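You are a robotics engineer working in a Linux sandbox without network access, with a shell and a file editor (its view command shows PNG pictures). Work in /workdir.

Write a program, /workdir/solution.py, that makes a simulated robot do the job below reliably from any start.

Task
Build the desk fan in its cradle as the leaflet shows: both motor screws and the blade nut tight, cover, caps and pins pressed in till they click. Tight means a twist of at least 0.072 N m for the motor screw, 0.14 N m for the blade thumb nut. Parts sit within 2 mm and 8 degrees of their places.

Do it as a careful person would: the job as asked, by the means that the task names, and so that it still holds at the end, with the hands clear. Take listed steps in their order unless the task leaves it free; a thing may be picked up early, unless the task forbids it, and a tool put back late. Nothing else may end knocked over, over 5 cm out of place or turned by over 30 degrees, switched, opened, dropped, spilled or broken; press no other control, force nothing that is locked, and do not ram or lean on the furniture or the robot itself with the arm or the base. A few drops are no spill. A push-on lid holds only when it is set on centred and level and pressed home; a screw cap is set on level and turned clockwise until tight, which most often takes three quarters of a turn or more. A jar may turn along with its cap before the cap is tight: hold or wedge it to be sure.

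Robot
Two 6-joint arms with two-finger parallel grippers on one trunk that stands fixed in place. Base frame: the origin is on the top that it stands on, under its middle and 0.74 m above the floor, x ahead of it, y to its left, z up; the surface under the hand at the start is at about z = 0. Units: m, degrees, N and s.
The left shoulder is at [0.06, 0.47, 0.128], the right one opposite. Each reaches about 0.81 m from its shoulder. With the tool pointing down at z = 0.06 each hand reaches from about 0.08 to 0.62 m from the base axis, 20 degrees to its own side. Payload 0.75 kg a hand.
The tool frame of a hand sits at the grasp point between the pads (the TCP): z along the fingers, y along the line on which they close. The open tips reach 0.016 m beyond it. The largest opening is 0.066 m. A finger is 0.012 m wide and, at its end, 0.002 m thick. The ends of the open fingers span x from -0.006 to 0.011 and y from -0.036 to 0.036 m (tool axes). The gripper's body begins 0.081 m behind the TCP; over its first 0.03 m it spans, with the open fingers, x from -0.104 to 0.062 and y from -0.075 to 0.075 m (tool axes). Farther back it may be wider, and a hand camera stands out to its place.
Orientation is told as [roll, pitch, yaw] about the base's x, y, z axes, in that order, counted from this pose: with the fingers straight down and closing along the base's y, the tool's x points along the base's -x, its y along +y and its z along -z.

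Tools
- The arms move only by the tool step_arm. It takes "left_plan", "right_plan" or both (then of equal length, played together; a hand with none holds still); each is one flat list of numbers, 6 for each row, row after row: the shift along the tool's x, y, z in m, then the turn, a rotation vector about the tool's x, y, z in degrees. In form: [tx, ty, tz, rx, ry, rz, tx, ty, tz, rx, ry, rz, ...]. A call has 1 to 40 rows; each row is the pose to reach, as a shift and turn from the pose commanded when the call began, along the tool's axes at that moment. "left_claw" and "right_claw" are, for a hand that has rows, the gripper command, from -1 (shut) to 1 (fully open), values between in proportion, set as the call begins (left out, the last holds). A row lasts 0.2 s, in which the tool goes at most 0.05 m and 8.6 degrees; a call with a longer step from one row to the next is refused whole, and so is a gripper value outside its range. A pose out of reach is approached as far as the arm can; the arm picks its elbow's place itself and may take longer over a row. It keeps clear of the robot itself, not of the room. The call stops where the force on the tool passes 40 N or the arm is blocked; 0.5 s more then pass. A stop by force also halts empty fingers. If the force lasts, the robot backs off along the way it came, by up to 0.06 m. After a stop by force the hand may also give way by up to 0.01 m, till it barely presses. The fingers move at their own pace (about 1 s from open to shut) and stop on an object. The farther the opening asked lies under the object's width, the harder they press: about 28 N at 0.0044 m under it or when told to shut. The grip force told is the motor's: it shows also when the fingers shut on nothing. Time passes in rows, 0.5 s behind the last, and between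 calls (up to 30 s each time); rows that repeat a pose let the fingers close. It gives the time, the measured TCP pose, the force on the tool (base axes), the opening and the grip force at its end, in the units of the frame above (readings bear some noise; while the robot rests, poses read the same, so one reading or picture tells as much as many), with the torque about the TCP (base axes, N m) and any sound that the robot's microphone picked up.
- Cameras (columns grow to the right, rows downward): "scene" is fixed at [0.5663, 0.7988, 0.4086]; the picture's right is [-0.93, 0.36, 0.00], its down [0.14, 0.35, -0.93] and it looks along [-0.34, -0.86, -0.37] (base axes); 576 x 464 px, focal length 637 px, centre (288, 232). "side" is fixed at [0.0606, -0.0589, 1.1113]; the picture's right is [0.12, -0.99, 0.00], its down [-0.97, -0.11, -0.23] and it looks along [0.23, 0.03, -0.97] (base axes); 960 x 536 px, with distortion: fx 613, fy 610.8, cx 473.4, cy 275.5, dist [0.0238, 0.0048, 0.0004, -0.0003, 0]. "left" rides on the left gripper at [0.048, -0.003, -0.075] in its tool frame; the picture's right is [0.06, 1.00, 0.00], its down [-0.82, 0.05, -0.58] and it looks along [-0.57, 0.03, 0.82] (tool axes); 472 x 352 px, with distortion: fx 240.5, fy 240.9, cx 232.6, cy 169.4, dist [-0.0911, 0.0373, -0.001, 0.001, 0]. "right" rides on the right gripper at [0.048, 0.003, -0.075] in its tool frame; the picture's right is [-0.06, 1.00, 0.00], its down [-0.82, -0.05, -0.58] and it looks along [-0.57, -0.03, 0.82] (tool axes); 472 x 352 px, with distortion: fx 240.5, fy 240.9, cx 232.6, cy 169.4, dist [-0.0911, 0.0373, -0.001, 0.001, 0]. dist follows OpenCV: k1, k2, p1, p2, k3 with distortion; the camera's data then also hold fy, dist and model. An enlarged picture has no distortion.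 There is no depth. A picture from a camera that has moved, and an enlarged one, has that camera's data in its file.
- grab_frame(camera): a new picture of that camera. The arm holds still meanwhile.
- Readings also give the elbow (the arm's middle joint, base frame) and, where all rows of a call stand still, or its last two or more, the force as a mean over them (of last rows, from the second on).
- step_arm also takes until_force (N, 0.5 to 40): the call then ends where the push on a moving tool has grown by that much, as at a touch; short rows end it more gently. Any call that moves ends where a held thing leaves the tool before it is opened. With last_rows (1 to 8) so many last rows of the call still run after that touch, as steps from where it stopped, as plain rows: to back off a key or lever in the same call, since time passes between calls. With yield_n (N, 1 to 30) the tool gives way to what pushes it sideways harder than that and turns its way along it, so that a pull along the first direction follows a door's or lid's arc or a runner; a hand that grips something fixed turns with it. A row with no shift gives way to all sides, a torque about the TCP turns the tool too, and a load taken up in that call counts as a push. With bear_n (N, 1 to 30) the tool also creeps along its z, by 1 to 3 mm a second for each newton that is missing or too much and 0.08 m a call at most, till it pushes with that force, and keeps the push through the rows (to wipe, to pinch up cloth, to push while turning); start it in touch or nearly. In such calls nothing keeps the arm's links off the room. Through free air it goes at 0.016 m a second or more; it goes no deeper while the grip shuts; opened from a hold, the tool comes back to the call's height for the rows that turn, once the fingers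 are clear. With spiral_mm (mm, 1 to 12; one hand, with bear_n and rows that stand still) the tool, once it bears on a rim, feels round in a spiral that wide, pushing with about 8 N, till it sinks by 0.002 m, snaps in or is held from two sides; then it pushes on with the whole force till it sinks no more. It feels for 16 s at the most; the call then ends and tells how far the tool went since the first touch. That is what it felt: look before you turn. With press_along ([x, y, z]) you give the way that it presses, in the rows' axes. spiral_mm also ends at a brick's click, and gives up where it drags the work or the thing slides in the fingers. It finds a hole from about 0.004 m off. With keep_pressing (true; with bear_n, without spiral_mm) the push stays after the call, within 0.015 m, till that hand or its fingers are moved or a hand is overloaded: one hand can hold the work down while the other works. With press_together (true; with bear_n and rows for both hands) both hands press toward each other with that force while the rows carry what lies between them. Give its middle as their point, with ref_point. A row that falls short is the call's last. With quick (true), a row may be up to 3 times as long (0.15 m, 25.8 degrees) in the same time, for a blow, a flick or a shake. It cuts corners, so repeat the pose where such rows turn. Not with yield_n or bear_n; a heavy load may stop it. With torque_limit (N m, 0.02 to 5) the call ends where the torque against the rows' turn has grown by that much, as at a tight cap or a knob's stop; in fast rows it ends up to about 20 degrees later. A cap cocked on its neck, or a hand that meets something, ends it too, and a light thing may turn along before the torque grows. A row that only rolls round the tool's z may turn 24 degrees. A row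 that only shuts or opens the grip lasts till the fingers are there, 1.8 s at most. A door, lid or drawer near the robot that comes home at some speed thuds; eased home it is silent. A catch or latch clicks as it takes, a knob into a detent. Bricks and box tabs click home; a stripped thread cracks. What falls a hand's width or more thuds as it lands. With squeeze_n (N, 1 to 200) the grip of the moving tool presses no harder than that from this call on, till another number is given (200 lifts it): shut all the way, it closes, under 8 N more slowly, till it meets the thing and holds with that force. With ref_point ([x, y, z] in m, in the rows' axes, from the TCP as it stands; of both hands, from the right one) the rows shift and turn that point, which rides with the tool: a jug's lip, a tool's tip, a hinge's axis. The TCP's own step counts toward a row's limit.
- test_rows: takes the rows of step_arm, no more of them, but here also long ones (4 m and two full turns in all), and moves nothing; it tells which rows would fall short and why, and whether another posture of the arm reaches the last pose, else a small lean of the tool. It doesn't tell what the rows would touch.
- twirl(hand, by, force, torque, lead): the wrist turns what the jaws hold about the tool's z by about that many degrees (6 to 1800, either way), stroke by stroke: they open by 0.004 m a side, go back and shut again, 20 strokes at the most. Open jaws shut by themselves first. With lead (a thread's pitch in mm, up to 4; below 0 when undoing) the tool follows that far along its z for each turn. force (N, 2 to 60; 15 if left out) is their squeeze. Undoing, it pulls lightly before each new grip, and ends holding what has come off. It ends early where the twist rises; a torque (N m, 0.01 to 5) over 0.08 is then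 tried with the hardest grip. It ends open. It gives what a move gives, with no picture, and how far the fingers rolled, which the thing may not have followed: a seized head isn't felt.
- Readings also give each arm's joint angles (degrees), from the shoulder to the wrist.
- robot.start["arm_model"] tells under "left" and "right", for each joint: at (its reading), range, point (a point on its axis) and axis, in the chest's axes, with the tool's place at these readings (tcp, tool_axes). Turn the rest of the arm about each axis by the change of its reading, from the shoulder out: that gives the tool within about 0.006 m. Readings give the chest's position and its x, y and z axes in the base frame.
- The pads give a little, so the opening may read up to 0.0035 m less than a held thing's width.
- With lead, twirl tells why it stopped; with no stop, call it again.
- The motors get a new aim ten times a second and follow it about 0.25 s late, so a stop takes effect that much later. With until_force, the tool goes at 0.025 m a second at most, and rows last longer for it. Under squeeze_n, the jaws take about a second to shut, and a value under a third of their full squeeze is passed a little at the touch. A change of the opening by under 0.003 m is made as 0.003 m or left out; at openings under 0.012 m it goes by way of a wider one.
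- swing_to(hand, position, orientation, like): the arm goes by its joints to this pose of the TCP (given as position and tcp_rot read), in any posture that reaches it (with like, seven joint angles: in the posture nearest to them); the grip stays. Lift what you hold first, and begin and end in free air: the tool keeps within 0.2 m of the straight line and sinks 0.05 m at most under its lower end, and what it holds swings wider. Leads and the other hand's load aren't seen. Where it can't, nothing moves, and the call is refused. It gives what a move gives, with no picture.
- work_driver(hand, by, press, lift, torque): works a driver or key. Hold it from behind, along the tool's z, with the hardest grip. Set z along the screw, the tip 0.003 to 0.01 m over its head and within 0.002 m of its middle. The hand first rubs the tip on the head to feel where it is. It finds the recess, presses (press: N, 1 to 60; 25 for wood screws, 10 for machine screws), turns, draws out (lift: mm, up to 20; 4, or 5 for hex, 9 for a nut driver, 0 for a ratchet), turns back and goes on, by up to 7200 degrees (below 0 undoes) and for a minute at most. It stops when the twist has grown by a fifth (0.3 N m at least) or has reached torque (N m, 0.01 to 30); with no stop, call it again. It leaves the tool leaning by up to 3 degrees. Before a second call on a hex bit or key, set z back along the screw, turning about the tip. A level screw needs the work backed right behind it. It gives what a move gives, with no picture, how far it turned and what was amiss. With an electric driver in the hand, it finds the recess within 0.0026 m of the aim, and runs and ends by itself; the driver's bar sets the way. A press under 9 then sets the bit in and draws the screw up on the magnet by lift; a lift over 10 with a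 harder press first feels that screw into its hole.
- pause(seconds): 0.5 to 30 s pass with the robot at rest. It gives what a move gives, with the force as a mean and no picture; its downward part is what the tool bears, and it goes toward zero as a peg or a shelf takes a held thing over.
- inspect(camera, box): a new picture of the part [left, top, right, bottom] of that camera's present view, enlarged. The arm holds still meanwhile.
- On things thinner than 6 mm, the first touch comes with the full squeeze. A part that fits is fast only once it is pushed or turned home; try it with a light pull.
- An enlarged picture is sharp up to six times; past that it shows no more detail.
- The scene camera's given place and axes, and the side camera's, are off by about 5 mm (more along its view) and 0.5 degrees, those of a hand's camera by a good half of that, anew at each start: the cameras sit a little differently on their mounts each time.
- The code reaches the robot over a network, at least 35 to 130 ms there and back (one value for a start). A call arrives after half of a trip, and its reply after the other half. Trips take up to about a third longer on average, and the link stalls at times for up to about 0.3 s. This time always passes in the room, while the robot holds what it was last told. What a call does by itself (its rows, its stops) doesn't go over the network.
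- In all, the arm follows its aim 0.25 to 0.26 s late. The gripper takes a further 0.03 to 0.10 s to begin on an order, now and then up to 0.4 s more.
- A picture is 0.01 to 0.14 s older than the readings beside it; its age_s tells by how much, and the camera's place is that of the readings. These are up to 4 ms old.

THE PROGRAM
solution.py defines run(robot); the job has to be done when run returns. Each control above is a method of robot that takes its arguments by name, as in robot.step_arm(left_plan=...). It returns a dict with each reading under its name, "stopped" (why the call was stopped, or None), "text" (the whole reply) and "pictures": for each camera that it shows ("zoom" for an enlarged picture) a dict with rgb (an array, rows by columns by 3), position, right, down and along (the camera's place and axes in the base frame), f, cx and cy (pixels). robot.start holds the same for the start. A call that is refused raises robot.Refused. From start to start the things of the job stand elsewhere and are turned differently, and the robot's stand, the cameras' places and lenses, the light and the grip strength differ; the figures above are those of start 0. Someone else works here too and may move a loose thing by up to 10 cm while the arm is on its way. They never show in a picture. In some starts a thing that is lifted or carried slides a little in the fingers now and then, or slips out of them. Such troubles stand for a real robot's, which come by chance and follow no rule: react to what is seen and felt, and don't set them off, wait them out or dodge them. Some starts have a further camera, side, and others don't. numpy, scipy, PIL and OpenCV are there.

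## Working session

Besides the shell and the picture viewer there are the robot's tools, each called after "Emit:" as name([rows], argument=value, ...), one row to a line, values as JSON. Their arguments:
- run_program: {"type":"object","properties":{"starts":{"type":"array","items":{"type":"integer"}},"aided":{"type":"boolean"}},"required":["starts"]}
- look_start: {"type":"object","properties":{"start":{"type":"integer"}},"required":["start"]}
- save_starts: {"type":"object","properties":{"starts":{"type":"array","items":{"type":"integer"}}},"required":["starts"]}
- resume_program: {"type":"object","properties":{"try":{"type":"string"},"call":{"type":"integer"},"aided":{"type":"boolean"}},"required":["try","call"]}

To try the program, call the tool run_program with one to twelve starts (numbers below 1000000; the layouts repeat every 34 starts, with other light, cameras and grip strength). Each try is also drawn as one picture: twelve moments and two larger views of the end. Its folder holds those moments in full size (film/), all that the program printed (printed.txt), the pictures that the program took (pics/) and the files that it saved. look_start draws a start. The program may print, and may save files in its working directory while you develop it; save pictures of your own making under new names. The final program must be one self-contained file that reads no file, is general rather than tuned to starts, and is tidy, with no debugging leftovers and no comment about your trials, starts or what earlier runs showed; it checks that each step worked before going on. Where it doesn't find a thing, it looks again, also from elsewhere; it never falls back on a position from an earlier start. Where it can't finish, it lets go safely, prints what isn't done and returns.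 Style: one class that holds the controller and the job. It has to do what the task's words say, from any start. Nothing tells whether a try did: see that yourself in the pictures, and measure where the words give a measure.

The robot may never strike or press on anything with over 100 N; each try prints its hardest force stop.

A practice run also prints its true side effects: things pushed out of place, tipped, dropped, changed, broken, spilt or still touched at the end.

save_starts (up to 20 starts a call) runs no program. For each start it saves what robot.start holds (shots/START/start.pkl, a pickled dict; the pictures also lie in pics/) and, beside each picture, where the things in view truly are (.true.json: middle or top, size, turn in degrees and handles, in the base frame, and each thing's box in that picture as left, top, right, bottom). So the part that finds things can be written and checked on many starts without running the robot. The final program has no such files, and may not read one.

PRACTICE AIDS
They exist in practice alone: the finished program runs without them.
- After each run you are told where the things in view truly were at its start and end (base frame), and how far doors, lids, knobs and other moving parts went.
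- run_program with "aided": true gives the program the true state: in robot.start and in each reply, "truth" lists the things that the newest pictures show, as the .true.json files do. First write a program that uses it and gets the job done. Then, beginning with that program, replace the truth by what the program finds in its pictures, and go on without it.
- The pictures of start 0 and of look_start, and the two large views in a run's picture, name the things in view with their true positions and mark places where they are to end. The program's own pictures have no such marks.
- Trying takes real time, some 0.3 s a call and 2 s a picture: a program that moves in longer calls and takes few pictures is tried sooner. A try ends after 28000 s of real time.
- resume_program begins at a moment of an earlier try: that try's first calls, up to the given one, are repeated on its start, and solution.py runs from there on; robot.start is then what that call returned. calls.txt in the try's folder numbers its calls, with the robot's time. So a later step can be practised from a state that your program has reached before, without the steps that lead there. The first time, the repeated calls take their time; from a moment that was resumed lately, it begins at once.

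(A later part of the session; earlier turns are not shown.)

Emit:
run_program(starts=[78,79,80,81,86,88,90], aided=true)

```text
start 78: the program ran to its end; ended at 1946 s after 1288 calls; force stops 0; side effects: none; picture: runs/086_start78/film.png
truly, at the start (base frame, m): desk fan housing middle [0.112, 0.178, 0.024], turned 55.0 degrees; eared motor middle [0.297, 0.148, 0.023], turned 138.0 degrees; fan rotor middle [0.567, -0.328, 0.005], turned 7.0 degrees; battery pack middle [0.492, 0.355, 0.009], turned 68.0 degrees; speed board middle [0.445, -0.206, 0.014], turned 27.0 degrees; front guard middle [0.249, -0.258, 0.014], turned 151.0 degrees; motor screw middle [0.45, 0.055, 0.03], turned 0.0 degrees; motor screw middle [0.45, 0.015, 0.03], turned 0.0 degrees; push pin middle [0.276, -0.092, 0.013], turned -21.0 degrees; push pin middle [0.453, -0.124, 0.011], turned 138.0 degrees; push pin middle [0.482, -0.379, 0.005], turned -120.0 degrees; push pin middle [0.388, -0.191, 0.005], turned 133.0 degrees; blade thumb nut middle [0.397, 0.255, 0.007], turned 118.0 degrees; battery cover middle [0.306, -0.412, 0.01], turned -4.0 degrees; speed wheel cap middle [0.437, -0.565, 0.007], turned -23.0 degrees; hub cap middle [0.188, -0.44, 0.005], turned 81.0 degrees
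truly, at the end (base frame, m): desk fan housing middle [0.317, -0.045, 0.032], turned 0.0 degrees; eared motor middle [0.317, -0.016, 0.034], turned -1.0 degrees; fan rotor middle [0.319, -0.017, 0.043], turned 142.0 degrees; battery pack middle [0.288, -0.117, 0.055], turned 0.0 degrees; speed board middle [0.355, -0.117, 0.064], turned -180.0 degrees; front guard middle [0.318, -0.016, 0.063], turned -90.0 degrees; motor screw middle [0.344, -0.016, 0.028], turned -145.0 degrees; push pin middle [0.26, 0.042, 0.06], turned 1.0 degrees; push pin middle [0.376, 0.042, 0.06], turned -124.0 degrees; push pin middle [0.259, -0.074, 0.06], turned -151.0 degrees; push pin middle [0.375, -0.074, 0.06], turned -161.0 degrees; blade thumb nut middle [0.317, -0.016, 0.055], turned 158.0 degrees; battery cover middle [0.317, -0.116, 0.059], turned 0.0 degrees; speed wheel cap middle [0.355, -0.117, 0.075], turned 110.0 degrees; hub cap middle [0.318, -0.016, 0.077], turned 41.0 degrees; electric cross screwdriver middle [0.315, 0.379, 0.159], turned 0.0 degrees
086_start78 last ck ['hub:1287']

start 79: the program ran to its end; ended at 2055 s after 1304 calls; force stops 0; side effects: none; picture: runs/086_start79/film.png
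truly, at the start (base frame, m): desk fan housing middle [0.095, 0.213, 0.024], turned 123.0 degrees; eared motor middle [0.32, 0.202, 0.023], turned -35.0 degrees; fan rotor middle [0.489, -0.34, 0.005], turned -30.0 degrees; battery pack middle [0.427, 0.284, 0.009], turned -51.0 degrees; speed board middle [0.016, -0.26, 0.014], turned 110.0 degrees; front guard middle [0.167, -0.18, 0.014], turned 153.0 degrees; motor screw middle [0.4, 0.105, 0.03], turned 0.0 degrees; push pin middle [0.45, 0.349, 0.005], turned -105.0 degrees; push pin middle [0.176, -0.068, 0.005], turned -142.0 degrees; push pin middle [0.295, 0.066, 0.013], turned 64.0 degrees; push pin middle [0.357, 0.008, 0.005], turned -165.0 degrees; blade thumb nut middle [0.458, 0.374, 0.007], turned 140.0 degrees; battery cover middle [0.254, -0.387, 0.01], turned -2.0 degrees; speed wheel cap middle [0.233, -0.478, 0.007], turned 106.0 degrees; hub cap middle [0.404, -0.523, 0.005], turned 5.0 degrees; electric cross screwdriver middle [0.262, 0.429, 0.159], turned 0.0 degrees
truly, at the end (base frame, m): desk fan housing middle [0.267, 0.005, 0.032], turned 0.0 degrees; eared motor middle [0.268, 0.034, 0.034], turned 178.0 degrees; fan rotor middle [0.267, 0.032, 0.043], turned 68.0 degrees; battery pack middle [0.238, -0.067, 0.055], turned 0.0 degrees; speed board middle [0.305, -0.068, 0.064], turned 0.0 degrees; front guard middle [0.267, 0.034, 0.063], turned 180.0 degrees; motor screw middle [0.293, 0.034, 0.028], turned -147.0 degrees; push pin middle [0.21, 0.092, 0.06], turned -20.0 degrees; push pin middle [0.209, -0.024, 0.06], turned 35.0 degrees; push pin middle [0.326, 0.092, 0.06], turned -64.0 degrees; push pin middle [0.325, -0.024, 0.06], turned -61.0 degrees; blade thumb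 nut middle [0.268, 0.034, 0.055], turned 17.0 degrees; battery cover middle [0.267, -0.066, 0.059], turned 0.0 degrees; speed wheel cap middle [0.305, -0.068, 0.075], turned 107.0 degrees; hub cap middle [0.267, 0.034, 0.077], turned -84.0 degrees; electric cross screwdriver middle [0.261, 0.432, 0.159], turned 0.0 degrees
truly, parts that move: way bar (green end pushed in: it drives in; red: o slides from -5 (shut) to 5 (open) mm: 5 at the start, 5 to 5 on the way, 5 at the end; electric cross screwdriver shaft turns from 0 (shut) to 360 (open) degrees: 0 at the start, 0 to 0 on the way, 0 at the end
086_start79 last ck ['hub:1303']

start 80: the program ran to its end; ended at 2031 s after 1342 calls; force stops 0; side effects: none; picture: runs/086_start80/film.png
truly, at the start (base frame, m): desk fan housing middle [0.157, 0.159, 0.024], turned -12.0 degrees; eared motor middle [0.389, 0.161, 0.023], turned 23.0 degrees; fan rotor middle [0.491, -0.35, 0.005], turned -3.0 degrees; battery pack middle [0.531, 0.336, 0.009], turned 3.0 degrees; speed board middle [0.561, -0.462, 0.014], turned -160.0 degrees; front guard middle [0.274, -0.26, 0.014], turned -116.0 degrees; push pin middle [0.463, -0.335, 0.009], turned 179.0 degrees; push pin middle [0.201, -0.105, 0.005], turned 59.0 degrees; push pin middle [0.197, -0.013, 0.005], turned 71.0 degrees; push pin middle [0.332, -0.031, 0.013], turned 16.0 degrees; blade thumb nut middle [0.492, 0.257, 0.007], turned 41.0 degrees; battery cover middle [0.306, -0.41, 0.01], turned 2.0 degrees; speed wheel cap middle [0.315, -0.5, 0.007], turned -62.0 degrees; hub cap middle [0.448, -0.483, 0.005], turned 30.0 degrees; electric cross screwdriver middle [0.312, 0.379, 0.159], turned 0.0 degrees; way bar (green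 end pushed in: it drives in; red: o middle [0.312, 0.374, 0.108], slid to 0.005 (shut -0.005, open 0.005)
truly, at the end (base frame, m): desk fan housing middle [0.318, -0.045, 0.032], turned 0.0 degrees; eared motor middle [0.317, -0.015, 0.034], turned 1.0 degrees; fan rotor middle [0.317, -0.013, 0.043], turned -56.0 degrees; battery pack middle [0.289, -0.117, 0.055], turned -180.0 degrees; speed board middle [0.355, -0.117, 0.064], turned 0.0 degrees; front guard middle [0.318, -0.016, 0.063], turned 0.0 degrees; motor screw middle [0.344, -0.016, 0.028], turned -142.0 degrees; push pin middle [0.376, 0.042, 0.06], turned -150.0 degrees; push pin middle [0.26, -0.074, 0.06], turned 110.0 degrees; push pin middle [0.26, 0.042, 0.06], turned 71.0 degrees; push pin middle [0.376, -0.074, 0.06], turned -143.0 degrees; blade thumb nut middle [0.318, -0.015, 0.055], turned 119.0 degrees; battery cover middle [0.318, -0.115, 0.059], turned 0.0 degrees; speed wheel cap middle [0.355, -0.117, 0.075], turned 97.0 degrees; hub cap middle [0.318, -0.016, 0.077], turned -176.0 degrees; electric cross screwdriver middle [0.311, 0.383, 0.159], turned 0.0 degrees
truly, parts that move: way bar (green end pushed in: it drives in; red: o slides from -5 (shut) to 5 (open) mm: 5 at the start, 5 to 5 on the way, 5 at the end; electric cross screwdriver shaft turns from 0 (shut) to 360 (open) degrees: 0 at the start, -4917 to 0 on the way, -4917 at the end
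504 s: stopped in row 5 (right hand): the held thing left the tool; the commanded pose is now the measured one
673 s: the motor screw isn't where it was
086_start80 last ck ['hub:1341']

start 81: the program ran to its end; ended at 1961 s after 1332 calls; force stops 0; side effects: none; picture: runs/086_start81/film.png
truly, at the start (base frame, m): desk fan housing middle [0.227, 0.205, 0.024], turned -65.0 degrees; eared motor middle [0.523, 0.224, 0.023], turned 7.0 degrees; fan rotor middle [0.461, -0.427, 0.005], turned 71.0 degrees; battery pack middle [0.407, 0.28, 0.009], turned -71.0 degrees; speed board middle [0.068, -0.233, 0.014], turned 73.0 degrees; front guard middle [0.326, -0.242, 0.014], turned -175.0 degrees; motor screw middle [0.45, 0.055, 0.03], turned 0.0 degrees; motor screw middle [0.45, 0.015, 0.03], turned 0.0 degrees; push pin middle [0.288, -0.068, 0.013], turned -118.0 degrees; push pin middle [0.228, 0.034, 0.005], turned -16.0 degrees; push pin middle [0.314, 0.026, 0.013], turned -137.0 degrees; push pin middle [0.225, -0.079, 0.005], turned -25.0 degrees; blade thumb nut middle [0.38, 0.14, 0.007], turned 111.0 degrees; battery cover middle [0.317, -0.43, 0.01], turned -112.0 degrees; speed wheel cap middle [0.257, -0.552, 0.007], turned -115.0 degrees; hub cap middle [0.19, -0.315, 0.005], turned 143.0 degrees
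truly, at the end (base frame, m): desk fan housing middle [0.317, -0.044, 0.032], turned 0.0 degrees; eared motor middle [0.317, -0.015, 0.034], turned 0.0 degrees; fan rotor middle [0.316, -0.016, 0.043], turned 71.0 degrees; battery pack middle [0.288, -0.117, 0.055], turned 180.0 degrees; speed board middle [0.355, -0.116, 0.064], turned 0.0 degrees; front guard middle [0.317, -0.015, 0.063], turned 180.0 degrees; motor screw middle [0.343, -0.016, 0.028], turned -140.0 degrees; push pin middle [0.259, 0.043, 0.06], turned 45.0 degrees; push pin middle [0.375, -0.074, 0.06], turned -170.0 degrees; push pin middle [0.259, -0.073, 0.06], turned 138.0 degrees; push pin middle [0.375, 0.042, 0.06], turned -150.0 degrees; blade thumb nut middle [0.317, -0.015, 0.055], turned -166.0 degrees; battery cover middle [0.317, -0.115, 0.059], turned 0.0 degrees; speed wheel cap middle [0.355, -0.116, 0.075], turned 4.0 degrees; hub cap middle [0.317, -0.015, 0.077], turned 109.0 degrees; electric cross screwdriver middle [0.312, 0.38, 0.159], turned 0.0 degrees
086_start81 last ck ['hub:1331']

start 86: the program ran to its end; ended at 5522 s after 2675 calls; force stops 0; side effects: none; picture: runs/086_start86/film.png
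truly, at the start (base frame, m): desk fan housing middle [0.171, 0.22, 0.024], turned 97.0 degrees; eared motor middle [0.407, 0.176, 0.023], turned 85.0 degrees; fan rotor middle [0.58, -0.355, 0.005], turned -40.0 degrees; battery pack middle [0.473, 0.191, 0.009], turned 108.0 degrees; speed board middle [0.097, -0.211, 0.014], turned 18.0 degrees; front guard middle [0.323, -0.269, 0.014], turned 10.0 degrees; motor screw middle [0.45, 0.055, 0.03], turned 0.0 degrees; motor screw middle [0.45, 0.015, 0.03], turned 0.0 degrees; push pin middle [0.317, -0.033, 0.013], turned -138.0 degrees; push pin middle [0.482, -0.167, 0.005], turned 147.0 degrees; push pin middle [0.55, -0.344, 0.011], turned -174.0 degrees; push pin middle [0.502, -0.365, 0.005], turned 82.0 degrees; blade thumb nut middle [0.324, 0.257, 0.007], turned -172.0 degrees; battery cover middle [0.322, -0.446, 0.01], turned 130.0 degrees; speed wheel cap middle [0.356, -0.579, 0.007], turned -13.0 degrees; hub cap middle [0.199, -0.371, 0.005], turned 81.0 degrees
truly, at the end (base frame, m): desk fan housing middle [0.317, -0.045, 0.032], turned 0.0 degrees; eared motor middle [0.317, -0.016, 0.034], turned 11.0 degrees; fan rotor middle [0.58, -0.355, 0.005], turned -39.0 degrees; battery pack middle [0.473, 0.191, 0.009], turned 108.0 degrees; speed board middle [0.097, -0.211, 0.014], turned 18.0 degrees; front guard middle [0.323, -0.269, 0.014], turned 10.0 degrees; motor screw middle [0.45, 0.055, 0.03], turned 1.0 degrees; motor screw middle [0.45, 0.015, 0.03], turned 0.0 degrees; push pin middle [0.178, 0.0, 0.005], turned -60.0 degrees; push pin middle [0.482, -0.167, 0.005], turned 147.0 degrees; push pin middle [0.164, 0.06, 0.005], turned -85.0 degrees; push pin middle [0.502, -0.365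, 0.005], turned 82.0 degrees; blade thumb nut middle [0.324, 0.257, 0.007], turned -172.0 degrees; battery cover middle [0.322, -0.446, 0.01], turned 130.0 degrees; speed wheel cap middle [0.356, -0.579, 0.007], turned -13.0 degrees; hub cap middle [0.199, -0.371, 0.005], turned 81.0 degrees
932 s: the motor screw doesn't go in
1689 s: the fingers can't get at the motor screw
2116 s: the fingers can't get at the motor screw
2935 s: the fingers can't get at the motor screw
3954 s: the fingers can't get at the motor screw
5521 s: the fingers can't get at the motor screw
086_start86 last ck ['motor:389']
(*arguments, **options)
  File "fan", line 2156, in fit_in
    arm, place = self.mount(thing, guide, spots, entry, proud)
  File "fan", line 2118, in mount
    self.stand_up(thing)
  File "/workdir/dev/run.py", line 148, in g
    log('>>',name,*show(s,*a,**k)); return f(s,*a,**k)
  File "fan", line 1937, in stand_up
    way = self.fetch(thing, seats, ["rack"])
  File "fan", line 1982, in fetch
    self.set_aside(thing, seats, touching)
  File "/workdir/dev/run.py", line 148, in g
    log('>>',name,*show(s,*a,**k)); return f(s,*a,**k)
  File "fan", line 1923, in set_aside
    raise Trouble(f"the fingers can't get at the {thing.part.name}")
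run.Trouble: the fingers can't get at the motor screw

start 88: the program ran to its end; ended at 1927 s after 1270 calls; force stops 0; side effects: none; picture: runs/086_start88/film.png
truly, at the start (base frame, m): desk fan housing middle [0.194, 0.187, 0.024], turned 42.0 degrees; eared motor middle [0.437, 0.285, 0.023], turned 167.0 degrees; fan rotor middle [0.527, -0.398, 0.005], turned 86.0 degrees; battery pack middle [0.381, 0.205, 0.009], turned 39.0 degrees; speed board middle [0.094, -0.307, 0.014], turned -110.0 degrees; front guard middle [0.314, -0.266, 0.014], turned 4.0 degrees; motor screw middle [0.45, 0.055, 0.03], turned 0.0 degrees; motor screw middle [0.45, 0.015, 0.03], turned 0.0 degrees; push pin middle [0.466, -0.176, 0.005], turned -45.0 degrees; push pin middle [0.199, -0.084, 0.005], turned -71.0 degrees; push pin middle [0.458, -0.261, 0.005], turned -140.0 degrees; push pin middle [0.197, -0.314, 0.005], turned -153.0 degrees; blade thumb nut middle [0.479, 0.007, 0.007], turned 163.0 degrees; battery cover middle [0.33, -0.403, 0.01], turned 3.0 degrees; speed wheel cap middle [0.175, -0.544, 0.007], turned 141.0 degrees; hub cap middle [0.305, -0.501, 0.005], turned 177.0 degrees
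truly, at the end (base frame, m): desk fan housing middle [0.318, -0.045, 0.032], turned 0.0 degrees; eared motor middle [0.318, -0.016, 0.034], turned 0.0 degrees; fan rotor middle [0.317, -0.014, 0.043], turned -45.0 degrees; battery pack middle [0.288, -0.118, 0.055], turned 0.0 degrees; speed board middle [0.355, -0.117, 0.064], turned 0.0 degrees; front guard middle [0.318, -0.016, 0.063], turned 180.0 degrees; motor screw middle [0.344, -0.016, 0.028], turned -148.0 degrees; motor screw middle [0.292, -0.016, 0.028], turned 137.0 degrees; push pin middle [0.26, -0.074, 0.06], turned 108.0 degrees; push pin middle [0.26, 0.042, 0.06], turned -109.0 degrees; push pin middle [0.376, 0.042, 0.06], turned -152.0 degrees; push pin middle [0.376, -0.074, 0.06], turned -162.0 degrees; blade thumb nut middle [0.318, -0.016, 0.055], turned -131.0 degrees; battery cover middle [0.318, -0.116, 0.059], turned 0.0 degrees; speed wheel cap middle [0.355, -0.117, 0.075], turned -37.0 degrees; hub cap middle [0.318, -0.016, 0.077], turned -39.0 degrees
828 s: the fingers missed the rotor
086_start88 last ck ['hub:1269']

start 90: the program ran to its end; ended at 2436 s after 1536 calls; force stops 0; side effects: none; picture: runs/086_start90/film.png
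truly, at the start (base frame, m): desk fan housing middle [0.25, 0.211, 0.024], turned -179.0 degrees; eared motor middle [0.535, 0.244, 0.023], turned -129.0 degrees; fan rotor middle [0.563, -0.42, 0.005], turned 97.0 degrees; battery pack middle [0.424, 0.184, 0.009], turned 85.0 degrees; speed board middle [0.173, -0.096, 0.014], turned 134.0 degrees; front guard middle [0.239, -0.29, 0.014], turned 10.0 degrees; motor screw middle [0.45, 0.055, 0.03], turned 0.0 degrees; motor screw middle [0.45, 0.015, 0.03], turned 0.0 degrees; push pin middle [0.426, -0.314, 0.005], turned -127.0 degrees; push pin middle [0.23, -0.041, 0.005], turned -170.0 degrees; push pin middle [0.566, -0.32, 0.005], turned 130.0 degrees; push pin middle [0.485, -0.451, 0.005], turned -98.0 degrees; blade thumb nut middle [0.442, 0.087, 0.007], turned -65.0 degrees; battery cover middle [0.375, -0.459, 0.01], turned 158.0 degrees; speed wheel cap middle [0.166, -0.542, 0.007], turned 6.0 degrees; hub cap middle [0.315, -0.566, 0.005], turned 84.0 degrees
truly, at the end (base frame, m): desk fan housing middle [0.317, -0.044, 0.032], turned 0.0 degrees; eared motor middle [0.317, -0.015, 0.034], turned -1.0 degrees; fan rotor middle [0.316, -0.014, 0.043], turned -61.0 degrees; battery pack middle [0.288, -0.117, 0.055], turned 0.0 degrees; speed board middle [0.355, -0.116, 0.064], turned 0.0 degrees; front guard middle [0.317, -0.015, 0.063], turned 90.0 degrees; motor screw middle [0.291, -0.015, 0.028], turned 28.0 degrees; motor screw middle [0.343, -0.015, 0.028], turned -126.0 degrees; push pin middle [0.375, 0.043, 0.06], turned 149.0 degrees; push pin middle [0.259, 0.043, 0.06], turned -63.0 degrees; push pin middle [0.375, -0.073, 0.06], turned -137.0 degrees; push pin middle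 [0.259, -0.073, 0.06], turned -169.0 degrees; blade thumb nut middle [0.317, -0.015, 0.055], turned -79.0 degrees; battery cover middle [0.317, -0.115, 0.059], turned 0.0 degrees; speed wheel cap middle [0.355, -0.116, 0.075], turned -103.0 degrees; hub cap middle [0.317, -0.015, 0.077], turned -41.0 degrees
086_start90 last ck ['hub:1535']
```

```bash
cd /workdir; dev/lt 086_start86 "===== motor" 0 36 1; echo; dev/lt 086_start86 "doesn't go in" 4 18 1
```

```text
[339 653s] ===== motor
[339 653s] >> pick motor 5 left lean 0 at [90.64 220.16 0.18]
[354 674s] locate motor 5 True share 0.90 ex 0.75 n 265 moved [0.5 0.46 0.03 -0.08 -0.1 0. ] ERR [0.2 -0.4 0.2]
[356 676s] locate motor 5 True share 0.89 ex 0.75 n 255 moved [0.03 -0.26 0.05 -0. 0.07 -0.02] ERR [0.5 -0.3 0.2]
[358 678s] settle 0.48
[360 681s] settle 0.33
[363 684s] check_load motor w 0.0267 share 0.94 ex 0.76 n 265 moved [-0.21 0.51 0.32 0.19 -0.04 0.01] ERR [-0.2 -0.5 0.2]
[363 684s] >> insert motor [0.23 28.94 11. 0. 0. -0.15]
[365 693s] check_load motor w 0.0267 share 0.87 ex 0.66 n 243 moved [-0.42 0.51 0.55 0.22 0.18 0.04] ERR [-0.5 0.2 0.8]
[366 693s] locate housing 1 True share 0.87 ex 0.53 n 383 moved [0.15 -0.19 0.23 -0.01 0.13 -0.32] ERR [0.4 -0.2 -0.3]
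[368 695s] check_load motor w 0.0267 share 0.83 ex 0.65 n 232 moved [-0.35 0.48 0.48 0.13 0.09 0.03] ERR [0.3 0.2 -0. ]
[369 695s] locate housing 1 True share 0.87 ex 0.52 n 350 moved [-0.21 -0.1 -0.01 0.2 0.03 -0.03] ERR [0.2 -0.4 -0.5]
[380 708s] settle 0.79
[383 712s] lower 0.2 off [-0.09 0.01 0.18 -0.04 -0.12 0.11] xy [-0.09 0.01]
[387 716s] locate motor 5 True share 0.89 ex 0.72 n 246 moved [0.01 -0.35 -0.43 -0.26 -0.05 -0.01] ERR [0.3 0.3 -0.2]
[388 716s] locate housing 1 True share 0.81 ex 0.48 n 377 moved [-0.06 0.04 0.04 -0.07 0.02 0.16] ERR [0.1 -0.3 -0.5]
[389 718s] ===== setting the motor screws
[389 718s] >> pick motor screw 11 left lean 10 at [133.05 100. 21. ]
[404 740s] locate motor screw 11 True share 0.84 ex 0.68 n 167 moved [0.11 -0.12 0.37 0.03 0.06 0. ] ERR [0.2 -0.1 -0.1]
[406 741s] locate motor screw 11 True share 0.93 ex 0.70 n 176 moved [-0.08 -0.22 0.46 -0.06 0.18 0. ] ERR [0.1 -0.3 -0. ]
[410 745s] settle 0.23
[414 750s] settle 0.33
[417 753s] check_load motor screw w 0.0078 share 0.86 ex 0.72 n 137 moved [-0.36 -0.83 0.43 -1.67 -0.49 0. ] ERR [-0.6 -1.5 0.6]
[417 753s] >> insert motor screw [26.27 28.07 24.1 0. 0. -0.3 ]
[419 759s] check_load motor screw w 0.0078 share 0.89 ex 0.74 n 142 moved [-0.32 -0.96 0.54 -2.11 -0.47 -0. ] ERR [-0.2 -1.5 0. ]
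[420 759s] locate motor 5 True share 0.99 ex 0.78 n 157 moved [0.29 0.25 -0.03 0.09 -0.04 -0.01] ERR [0.6 0.4 0.1]
[422 761s] check_load motor screw w 0.0078 share 0.90 ex 0.72 n 143 moved [-0.36 -0.87 0.4 -1.83 -0.49 -0. ] ERR [-0.7 -1. 0.1]
[423 761s] locate motor 5 True share 0.99 ex 0.79 n 137 moved [0.04 -0.22 0.21 -0.02 -0.14 -0.05] ERR [0.5 0.2 0.3]
[434 773s] settle 0.88
[435 774s] lower 7.8 off [0.49 -0.77 7.81 -0.44 -0.06 0.18] xy [0.46 -0.78]
[438 777s] check_load motor screw w 0.0078 share 0.88 ex 0.73 n 136 moved [-0.38 -0.81 0.43 -1.58 -0.4 0. ] ERR [-0.4 -0.5 0.3]
[439 777s] locate motor 5 True share 0.97 ex 0.79 n 131 moved [0.01 0.27 0.22 -0.05 -0.02 2.83] ERR [0.5 -0.5 0.3]
[450 790s] settle 0.20
[452 793s] lower 5.6 off [-0.73 -0.02 5.59 -0.93 -0.17 0.22] xy [-0.75 -0.05]
[455 795s] check_load motor screw w 0.0078 share 0.92 ex 0.77 n 144 moved [-0.46 -0.14 0.6 1.06 -0.08 0. ] ERR [-0.7 -1.3 0.7]
[456 795s] locate motor 5 True share 0.53 ex 0.39 n 68 moved [-0.32 0.24 0.12 -0.09 -0.11 0.04] ERR [0.2 -0.2 0.2]
[467 808s] settle 0.49

[577 924s] check_load motor screw w 0.0078 share 0.89 ex 0.78 n 136 moved [-0.85 -0.08 0.16 0.09 3.25 -0.01] ERR [-0.8 -0.5 0.5]
[578 924s] locate motor 5 True share 0.69 ex 0.59 n 85 moved [0.13 0.34 -0.22 0.03 -0.05 0.17] ERR [0.1 -0.3 -0.1]
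[581 928s] settle 0.40
[582 930s] lower 8.5 off [-0.45 -0.62 8.53 -0.81 0.2 0.43] xy [-0.48 -0.63]
[584 932s] TROUBLE the motor screw doesn't go in
[584 932s] >> recover
[586 935s] >> insert motor screw [133.08 100.06 21.46 -0.03 0.24 0. ]
[588 939s] check_load motor screw w 0.0078 share 0.91 ex 0.81 n 138 moved [-0.78 0.06 0.28 0.5 2.97 -0.01] ERR [0. -1.3 0.8]
[590 941s] check_load motor screw w 0.0078 share 0.94 ex 0.84 n 148 moved [-0.69 0.31 0.28 1.41 2.65 0.01] ERR [-0.8 -0.5 0.7]
[591 943s] settle 0.33
[593 946s] lower 2.6 off [-2.02 -0.25 2.62 -0.41 1.04 0.47] xy [-2.01 -0.25]
[596 950s] >> find motor screw 11
[599 954s] locate motor screw 11 False share 0.90 ex 0.55 n 158 moved [-0.31 -1.02 -5.52 -3.66 -3.09 -0.03] ERR [0.1 0.1 -0. ]
[601 957s] locate motor screw 11 False share 0.87 ex 0.55 n 178 moved [4.28 -0.4 -2.95 -0.56 -11.52 0.01] ERR [0.1 0.1 -0. ]
[605 964s] examine [133. 100.] [6. 38. 18. 28.] (12,) like 0.41 -> None
[611 984s] settle 0.55
[625 997s] settle 0.43
[629 997s] changes motor screw 11 [[-25.0, 23.0, 33.0], [26.0, 26.0, 33.0], [26.0, 23.0, 15.0]]
[635 1010s] examine [-25. 23.] [29.] (10, True) like 0.48 -> None
[639 1022s] examine [26. 26.] [29.] (10, True) like 0.54 -> None
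[643 1035s] examine [26. 23.] [11.] (10, True) like 0.60 -> None
[648 1050s] examine [133. 100.] [0. 38. 11. 23.] (35, np.False_) like 0.46 -> None
[659 1104s] examine [-2. 46.] [0] () like 0.47 -> None
```

```bash
cd /workdir; dev/lt 086_start80 "TROUBLE" 7 7 2; echo; dev/lt 086_start88 "TROUBLE" 6 12 1
```

```text
[245 434s] >> pick push pin 16 right rough lean 0 at [145.03 -306.27 12.3 ]
[259 476s] locate push pin 16 True share 0.95 ex 0.72 n 151 moved [0.03 0.03 0.57 -0.73 -2.39 -0. ] ERR [-0.4 0. 0.3]
[261 477s] locate push pin 16 True share 0.93 ex 0.77 n 120 moved [-0.18 0.26 0.02 0.11 0.12 -0. ] ERR [-0.1 -0. 0.9]
[263 479s] settle 0.32
[267 484s] settle 0.85
[270 487s] check_load push pin w 0.0071 share 0.95 ex 0.80 n 33 moved [-0.33 -1.01 0.36 0.94 0.29 0. ] ERR [-0.9 1.3 0.9]
[273 500s] check_load push pin w 0.0071 share 0.93 ex 0.67 n 45 moved [-0.22 -0.85 0.65 -0.41 4.3 -0.01] ERR [-0.6 -1.1 2.5]
[275 504s] TROUBLE stopped in row 5 (right hand): the held thing left the tool; the commanded pose is now the measured one
[275 504s] >> recover
[280 511s] >> find push pin 16
[285 521s] settle 0.59
[292 528s] settle 0.36
[296 528s] changes push pin 16 [[-160.0, 44.0, 18.0]]
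[300 537s] examine [-160. 44.] [13.] (10, True) like 0.33 -> None
[306 554s] examine [-184. 61.] [0] (35, np.False_) like 0.70 -> push pin [-179.87 57.97 5. ] tilt 80 yaw -58 ERR [0.1 -1. 0. ]
--
[364 644s] settle 0.20
[367 648s] lower -0.2 off [-0.66 0.49 -0.25 0.23 0.07 0.06] xy [-0.66 0.49]
[371 652s] locate motor 5 True share 0.89 ex 0.74 n 248 moved [0.13 -0.45 -0.7 -0.49 -0.34 0.22] ERR [0.1 0.5 0.5]
[372 652s] locate housing 1 True share 0.84 ex 0.54 n 434 moved [-0.24 0.37 0.47 -0.03 -0.04 0.09] ERR [0.5 -0.3 -0. ]
[373 653s] ===== setting the motor screws
[373 653s] >> pick motor screw 11 left lean 0 at [133.05 100. 21. ]
[388 673s] locate motor screw 11 False share 0.83 ex 0.37 n 154 moved [-0.33 0.18 -0.48 -0.08 -0.07 0. ] ERR [0.1 0. -0.5]
[388 673s] TROUBLE the motor screw isn't where it was
[388 673s] >> recover
[388 673s] >> find motor screw 11
[391 677s] locate motor screw 11 True share 0.88 ex 0.67 n 180 moved [0.8 1.93 0.09 5.85 -2.63 0.02] ERR [0.5 -0.3 -0.6]
[391 677s] >> pick motor screw 11 left lean 5 at [133.85 99.14 20.89]
[404 688s] locate motor screw 11 True share 0.93 ex 0.62 n 173 moved [-0.22 0.09 0.08 0.13 0.14 0. ] ERR [0.3 -0.2 -0.6]
[406 690s] locate motor screw 11 True share 0.96 ex 0.64 n 176 moved [-0.06 0.03 0.17 0.22 0.13 0. ] ERR [0.2 -0.2 -0.5]
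[410 694s] settle 0.83

[514 807s] locate motor 5 True share 0.96 ex 0.86 n 234 moved [0.99 0.61 -0.01 -0.19 0.47 0.12] ERR [0.7 0.5 0.3]
[515 807s] locate housing 1 True share 0.83 ex 0.44 n 789 moved [0.46 0.21 0.62 -0.59 0.44 0.18] ERR [0.6 0.5 0.1]
[515 807s] >> pick rotor 4 right lean 0 at [210.22 -352. 0.39]
[518 814s] locate rotor 4 True share 0.98 ex 0.87 n 311 moved [0.39 -0.67 0.23 -0.23 0.05 -0.05] ERR [1. 0.9 0.6]
[520 816s] locate rotor 4 True share 0.99 ex 0.86 n 307 moved [0.3 0.06 0.12 -0.02 -0.03 0.01] ERR [1.1 1.1 0.5]
[528 824s] settle 0.45
[531 828s] TROUBLE the fingers missed the rotor
[531 828s] >> recover
[535 834s] >> find rotor 4
[538 837s] locate rotor 4 False share 0.05 ex 0.03 n 22 moved [-0.19 0.59 4.95 0.9 -1.86 0.71] ERR [38.1 91.1 0.5]
[540 839s] locate rotor 4 False share 0.06 ex 0.03 n 26 moved [-0.12 0.26 -0.03 4.59 1.2 0.41] ERR [38.1 91.1 0.5]
[544 845s] examine [211. -352.] [0] (12,) like 0.09 -> None
[544 845s] changes rotor 4 []
[548 853s] examine [211. -352.] [0] (35, np.True_) like 0.16 -> None
[553 868s] detect rotor [172.65 -442.02 0.48 -0.07 0.14 49.6 ]
[557 881s] examine [173. -442.] [0] () like 0.93 -> rotor [172.91 -442.36 5.8 ] tilt 0 yaw -166 ERR [-0.1 0.6 -0. ]
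[557 881s] >> pick rotor 4 right lean 0 at [172.91 -442.36 0. ]
[560 888s] locate rotor 4 True share 0.99 ex 0.89 n 350 moved [-0.29 -0.15 0.64 0.17 -0.04 0.03] ERR [0.2 0.9 0.6]
[562 889s] locate rotor 4 True share 0.99 ex 0.87 n 320 moved [-0.1 -0.21 0.64 0.01 -0.03 0.01] ERR [0.2 1.1 0.6]
```

```bash
cd /workdir; dev/jt 086_start86 424 452; cd dev; python3 see.py 086_start86 4 350 404,406,422,423,439,456,599,601,603,605 2>&1 | tail -1; cat see.py | head -30
```

```text
424 left insert n2 p0 | goal -62.3 45.9 50.7 9.6 80.9 116.4 | got-goal -0.06 -0.38 0.59 0.05 -0.47 0.04 | aim-got 0.20 0.46 0.26 -0.12 -0.07 -0.10
425 left settle n1 p0 | goal -62.3 45.9 50.7 9.6 80.9 116.4 | got-goal -0.01 -0.06 0.50 0.02 -0.38 0.06 | aim-got 0.18 0.24 0.04 -0.11 -0.00 -0.17
426 left settle n1 p0 | goal -62.3 45.9 50.7 9.6 80.9 116.4 | got-goal 0.04 0.09 0.28 0.05 -0.20 0.03 | aim-got 0.13 0.13 -0.03 -0.15 0.05 -0.16
427 left settle n1 p0 | goal -62.3 45.9 50.7 9.6 80.9 116.4 | got-goal 0.09 0.12 -0.92 -0.05 0.80 -0.14 | aim-got 0.05 -1.34 0.22 -0.09 -0.24 0.01
428 left settle n1 p0 | goal -62.3 45.9 50.7 9.6 80.9 116.4 | got-goal 0.08 -0.02 0.02 -0.03 -0.22 -0.09 | aim-got -0.12 -1.35 0.24 -0.07 0.09 0.14
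429 left settle n1 p0 | goal -62.3 45.9 50.7 9.6 80.9 116.4 | got-goal -0.05 -0.08 0.04 -0.00 0.12 0.11 | aim-got -0.03 -1.27 0.19 -0.10 0.01 0.03
430 left settle n1 p0 | goal -62.3 45.9 50.7 9.6 80.9 116.4 | got-goal -0.05 -0.10 0.02 -0.00 0.15 0.11 | aim-got 0.00 -1.18 0.15 -0.10 -0.18 -0.14
431 left settle n1 p0 | goal -62.3 45.9 50.7 9.6 80.9 116.4 | got-goal -0.05 -0.07 0.72 -0.04 -0.23 0.12 | aim-got 0.04 0.32 0.01 -0.07 -0.31 -0.23
432 left settle n1 p0 | goal -62.3 45.9 50.7 9.6 80.9 116.4 | got-goal -0.04 0.15 0.30 -0.08 -0.06 -0.24 | aim-got 0.05 0.11 -0.11 0.01 -0.25 0.02
433 left settle n1 p0 | goal -62.3 45.9 50.7 9.6 80.9 116.4 | got-goal 0.01 0.17 -0.32 -0.09 0.09 -0.11 | aim-got 0.02 -1.46 -0.17 0.06 -0.02 0.17
434 left settle n1 p0 | goal -62.3 45.9 50.7 9.6 80.9 116.4 | got-goal 0.01 0.12 -0.35 0.05 0.14 0.37 | aim-got 0.03 -1.42 0.15 0.06 -0.09 -0.19
435 left lower n2 p1 | goal -62.3 46.1 51.4 9.6 80.0 116.3 | got-goal 0.06 -0.27 0.00 -0.14 -0.13 -0.12 | aim-got -0.05 -0.84 0.44 -0.37 -0.00 -0.05
436 left insert n1 p1 | goal -62.3 45.8 51.4 9.4 79.9 116.2 | got-goal -0.01 0.00 -0.02 -0.00 0.03 -0.00 | aim-got 0.09 -0.62 0.13 0.03 -0.19 -0.08
437 left insert n2 p0 | goal -62.3 45.8 50.1 9.5 81.7 116.6 | got-goal 0.06 0.13 -0.43 0.01 0.15 0.04 | aim-got -0.03 -1.52 0.07 0.08 -0.05 -0.04
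440 left insert n3 p0 | goal -62.3 45.7 51.1 9.7 80.8 113.6 | got-goal -0.01 -0.13 -0.03 0.34 0.02 -0.24 | aim-got 0.03 -1.30 0.14 -0.21 -0.14 0.08
441 left settle n1 p0 | goal -62.3 45.5 51.4 9.7 80.7 113.5 | got-goal 0.01 0.01 -0.15 0.06 0.06 0.13 | aim-got 0.01 -1.34 0.24 -0.21 -0.15 -0.06
442 left settle n1 p0 | goal -62.3 45.5 51.4 9.7 80.7 113.5 | got-goal -0.00 -0.01 -0.19 0.06 0.11 0.13 | aim-got 0.02 -1.31 0.33 -0.25 -0.20 -0.21
443 left settle n1 p0 | goal -62.3 45.5 51.4 9.7 80.7 113.5 | got-goal -0.01 -0.05 -0.14 0.06 0.10 0.12 | aim-got 0.03 -1.26 0.36 -0.28 -0.23 -0.27
444 left settle n1 p0 | goal -62.3 45.5 51.4 9.7 80.7 113.5 | got-goal 0.01 -0.09 -0.07 -0.11 0.02 -0.24 | aim-got 0.02 -1.18 0.35 -0.14 -0.19 -0.00
445 left settle n1 p0 | goal -62.3 45.5 51.4 9.7 80.7 113.5 | got-goal 0.01 -0.02 0.35 -0.05 -0.42 -0.02 | aim-got 0.02 0.31 0.44 0.01 -0.12 0.02
446 left settle n1 p0 | goal -62.3 45.5 51.4 9.7 80.7 113.5 | got-goal -0.01 0.48 -0.44 -0.05 0.37 0.12 | aim-got 0.03 -0.09 0.40 0.02 -0.38 -0.08
447 left settle n1 p0 | goal -62.3 45.5 51.4 9.7 80.7 113.5 | got-goal -0.00 0.51 -1.06 0.08 0.81 0.09 | aim-got 0.03 -1.57 0.78 -0.09 -0.48 -0.16
448 left settle n1 p0 | goal -62.3 45.5 51.4 9.7 80.7 113.5 | got-goal 0.00 0.45 -0.82 0.01 0.44 0.08 | aim-got 0.03 -1.73 1.00 -0.06 -0.44 -0.19
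449 left settle n1 p0 | goal -62.3 45.5 51.4 9.7 80.7 113.5 | got-goal -0.01 0.28 -0.29 0.05 0.19 0.11 | aim-got 0.04 -1.79 0.91 -0.11 -0.42 -0.25
450 left settle n1 p0 | goal -62.3 45.5 51.4 9.7 80.7 113.5 | got-goal 0.00 0.24 -0.26 0.04 0.19 0.11 | aim-got 0.04 -1.88 0.97 -0.14 -0.45 -0.31
451 left lower n2 p1 | goal -62.3 45.7 52.1 9.7 79.9 113.4 | got-goal 0.10 -1.00 1.68 -0.41 -1.03 -0.28 | aim-got -0.09 -0.92 0.32 -0.32 -0.03 -0.07
452 left lower n3 p1 | goal -62.3 46.0 52.7 9.7 79.1 113.3 | got-goal 0.02 -1.26 1.28 -0.20 -0.89 -0.32 | aim-got -0.00 1.13 0.30 -0.48 -0.14 0.12
ValueError: invalid literal for int() with base 10: '404,406,422,423,439,456,599,601,603,605'
"""see.py RUN cols size n1 n2 a-b ... : montage of recorded pictures with their fits (suffix r: raw)"""
from ol import *
r=sys.argv[1] if sys.argv[1]!='.' else None; N=sorted(int(f[:-4]) for f in os.listdir(rundir(r)+'/p')); ims=[];L=[]
for a in sys.argv[4:]:
    raw=a.endswith('r'); a=a.rstrip('r'); lo,hi=map(int,a.split('-')) if '-' in a else (int(a),)*2
    for n in N:
        if lo<=n<=hi: p=pic(n,r); ims.append(shown(p,raw=raw)); L.append(f'{n} '+' '.join(f'{k} {v[0].share:.2f}' for k,v in p.fits.items()))
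mont(ims,'/workdir/v/a.png',int(sys.argv[2]),int(sys.argv[3]),L)
```

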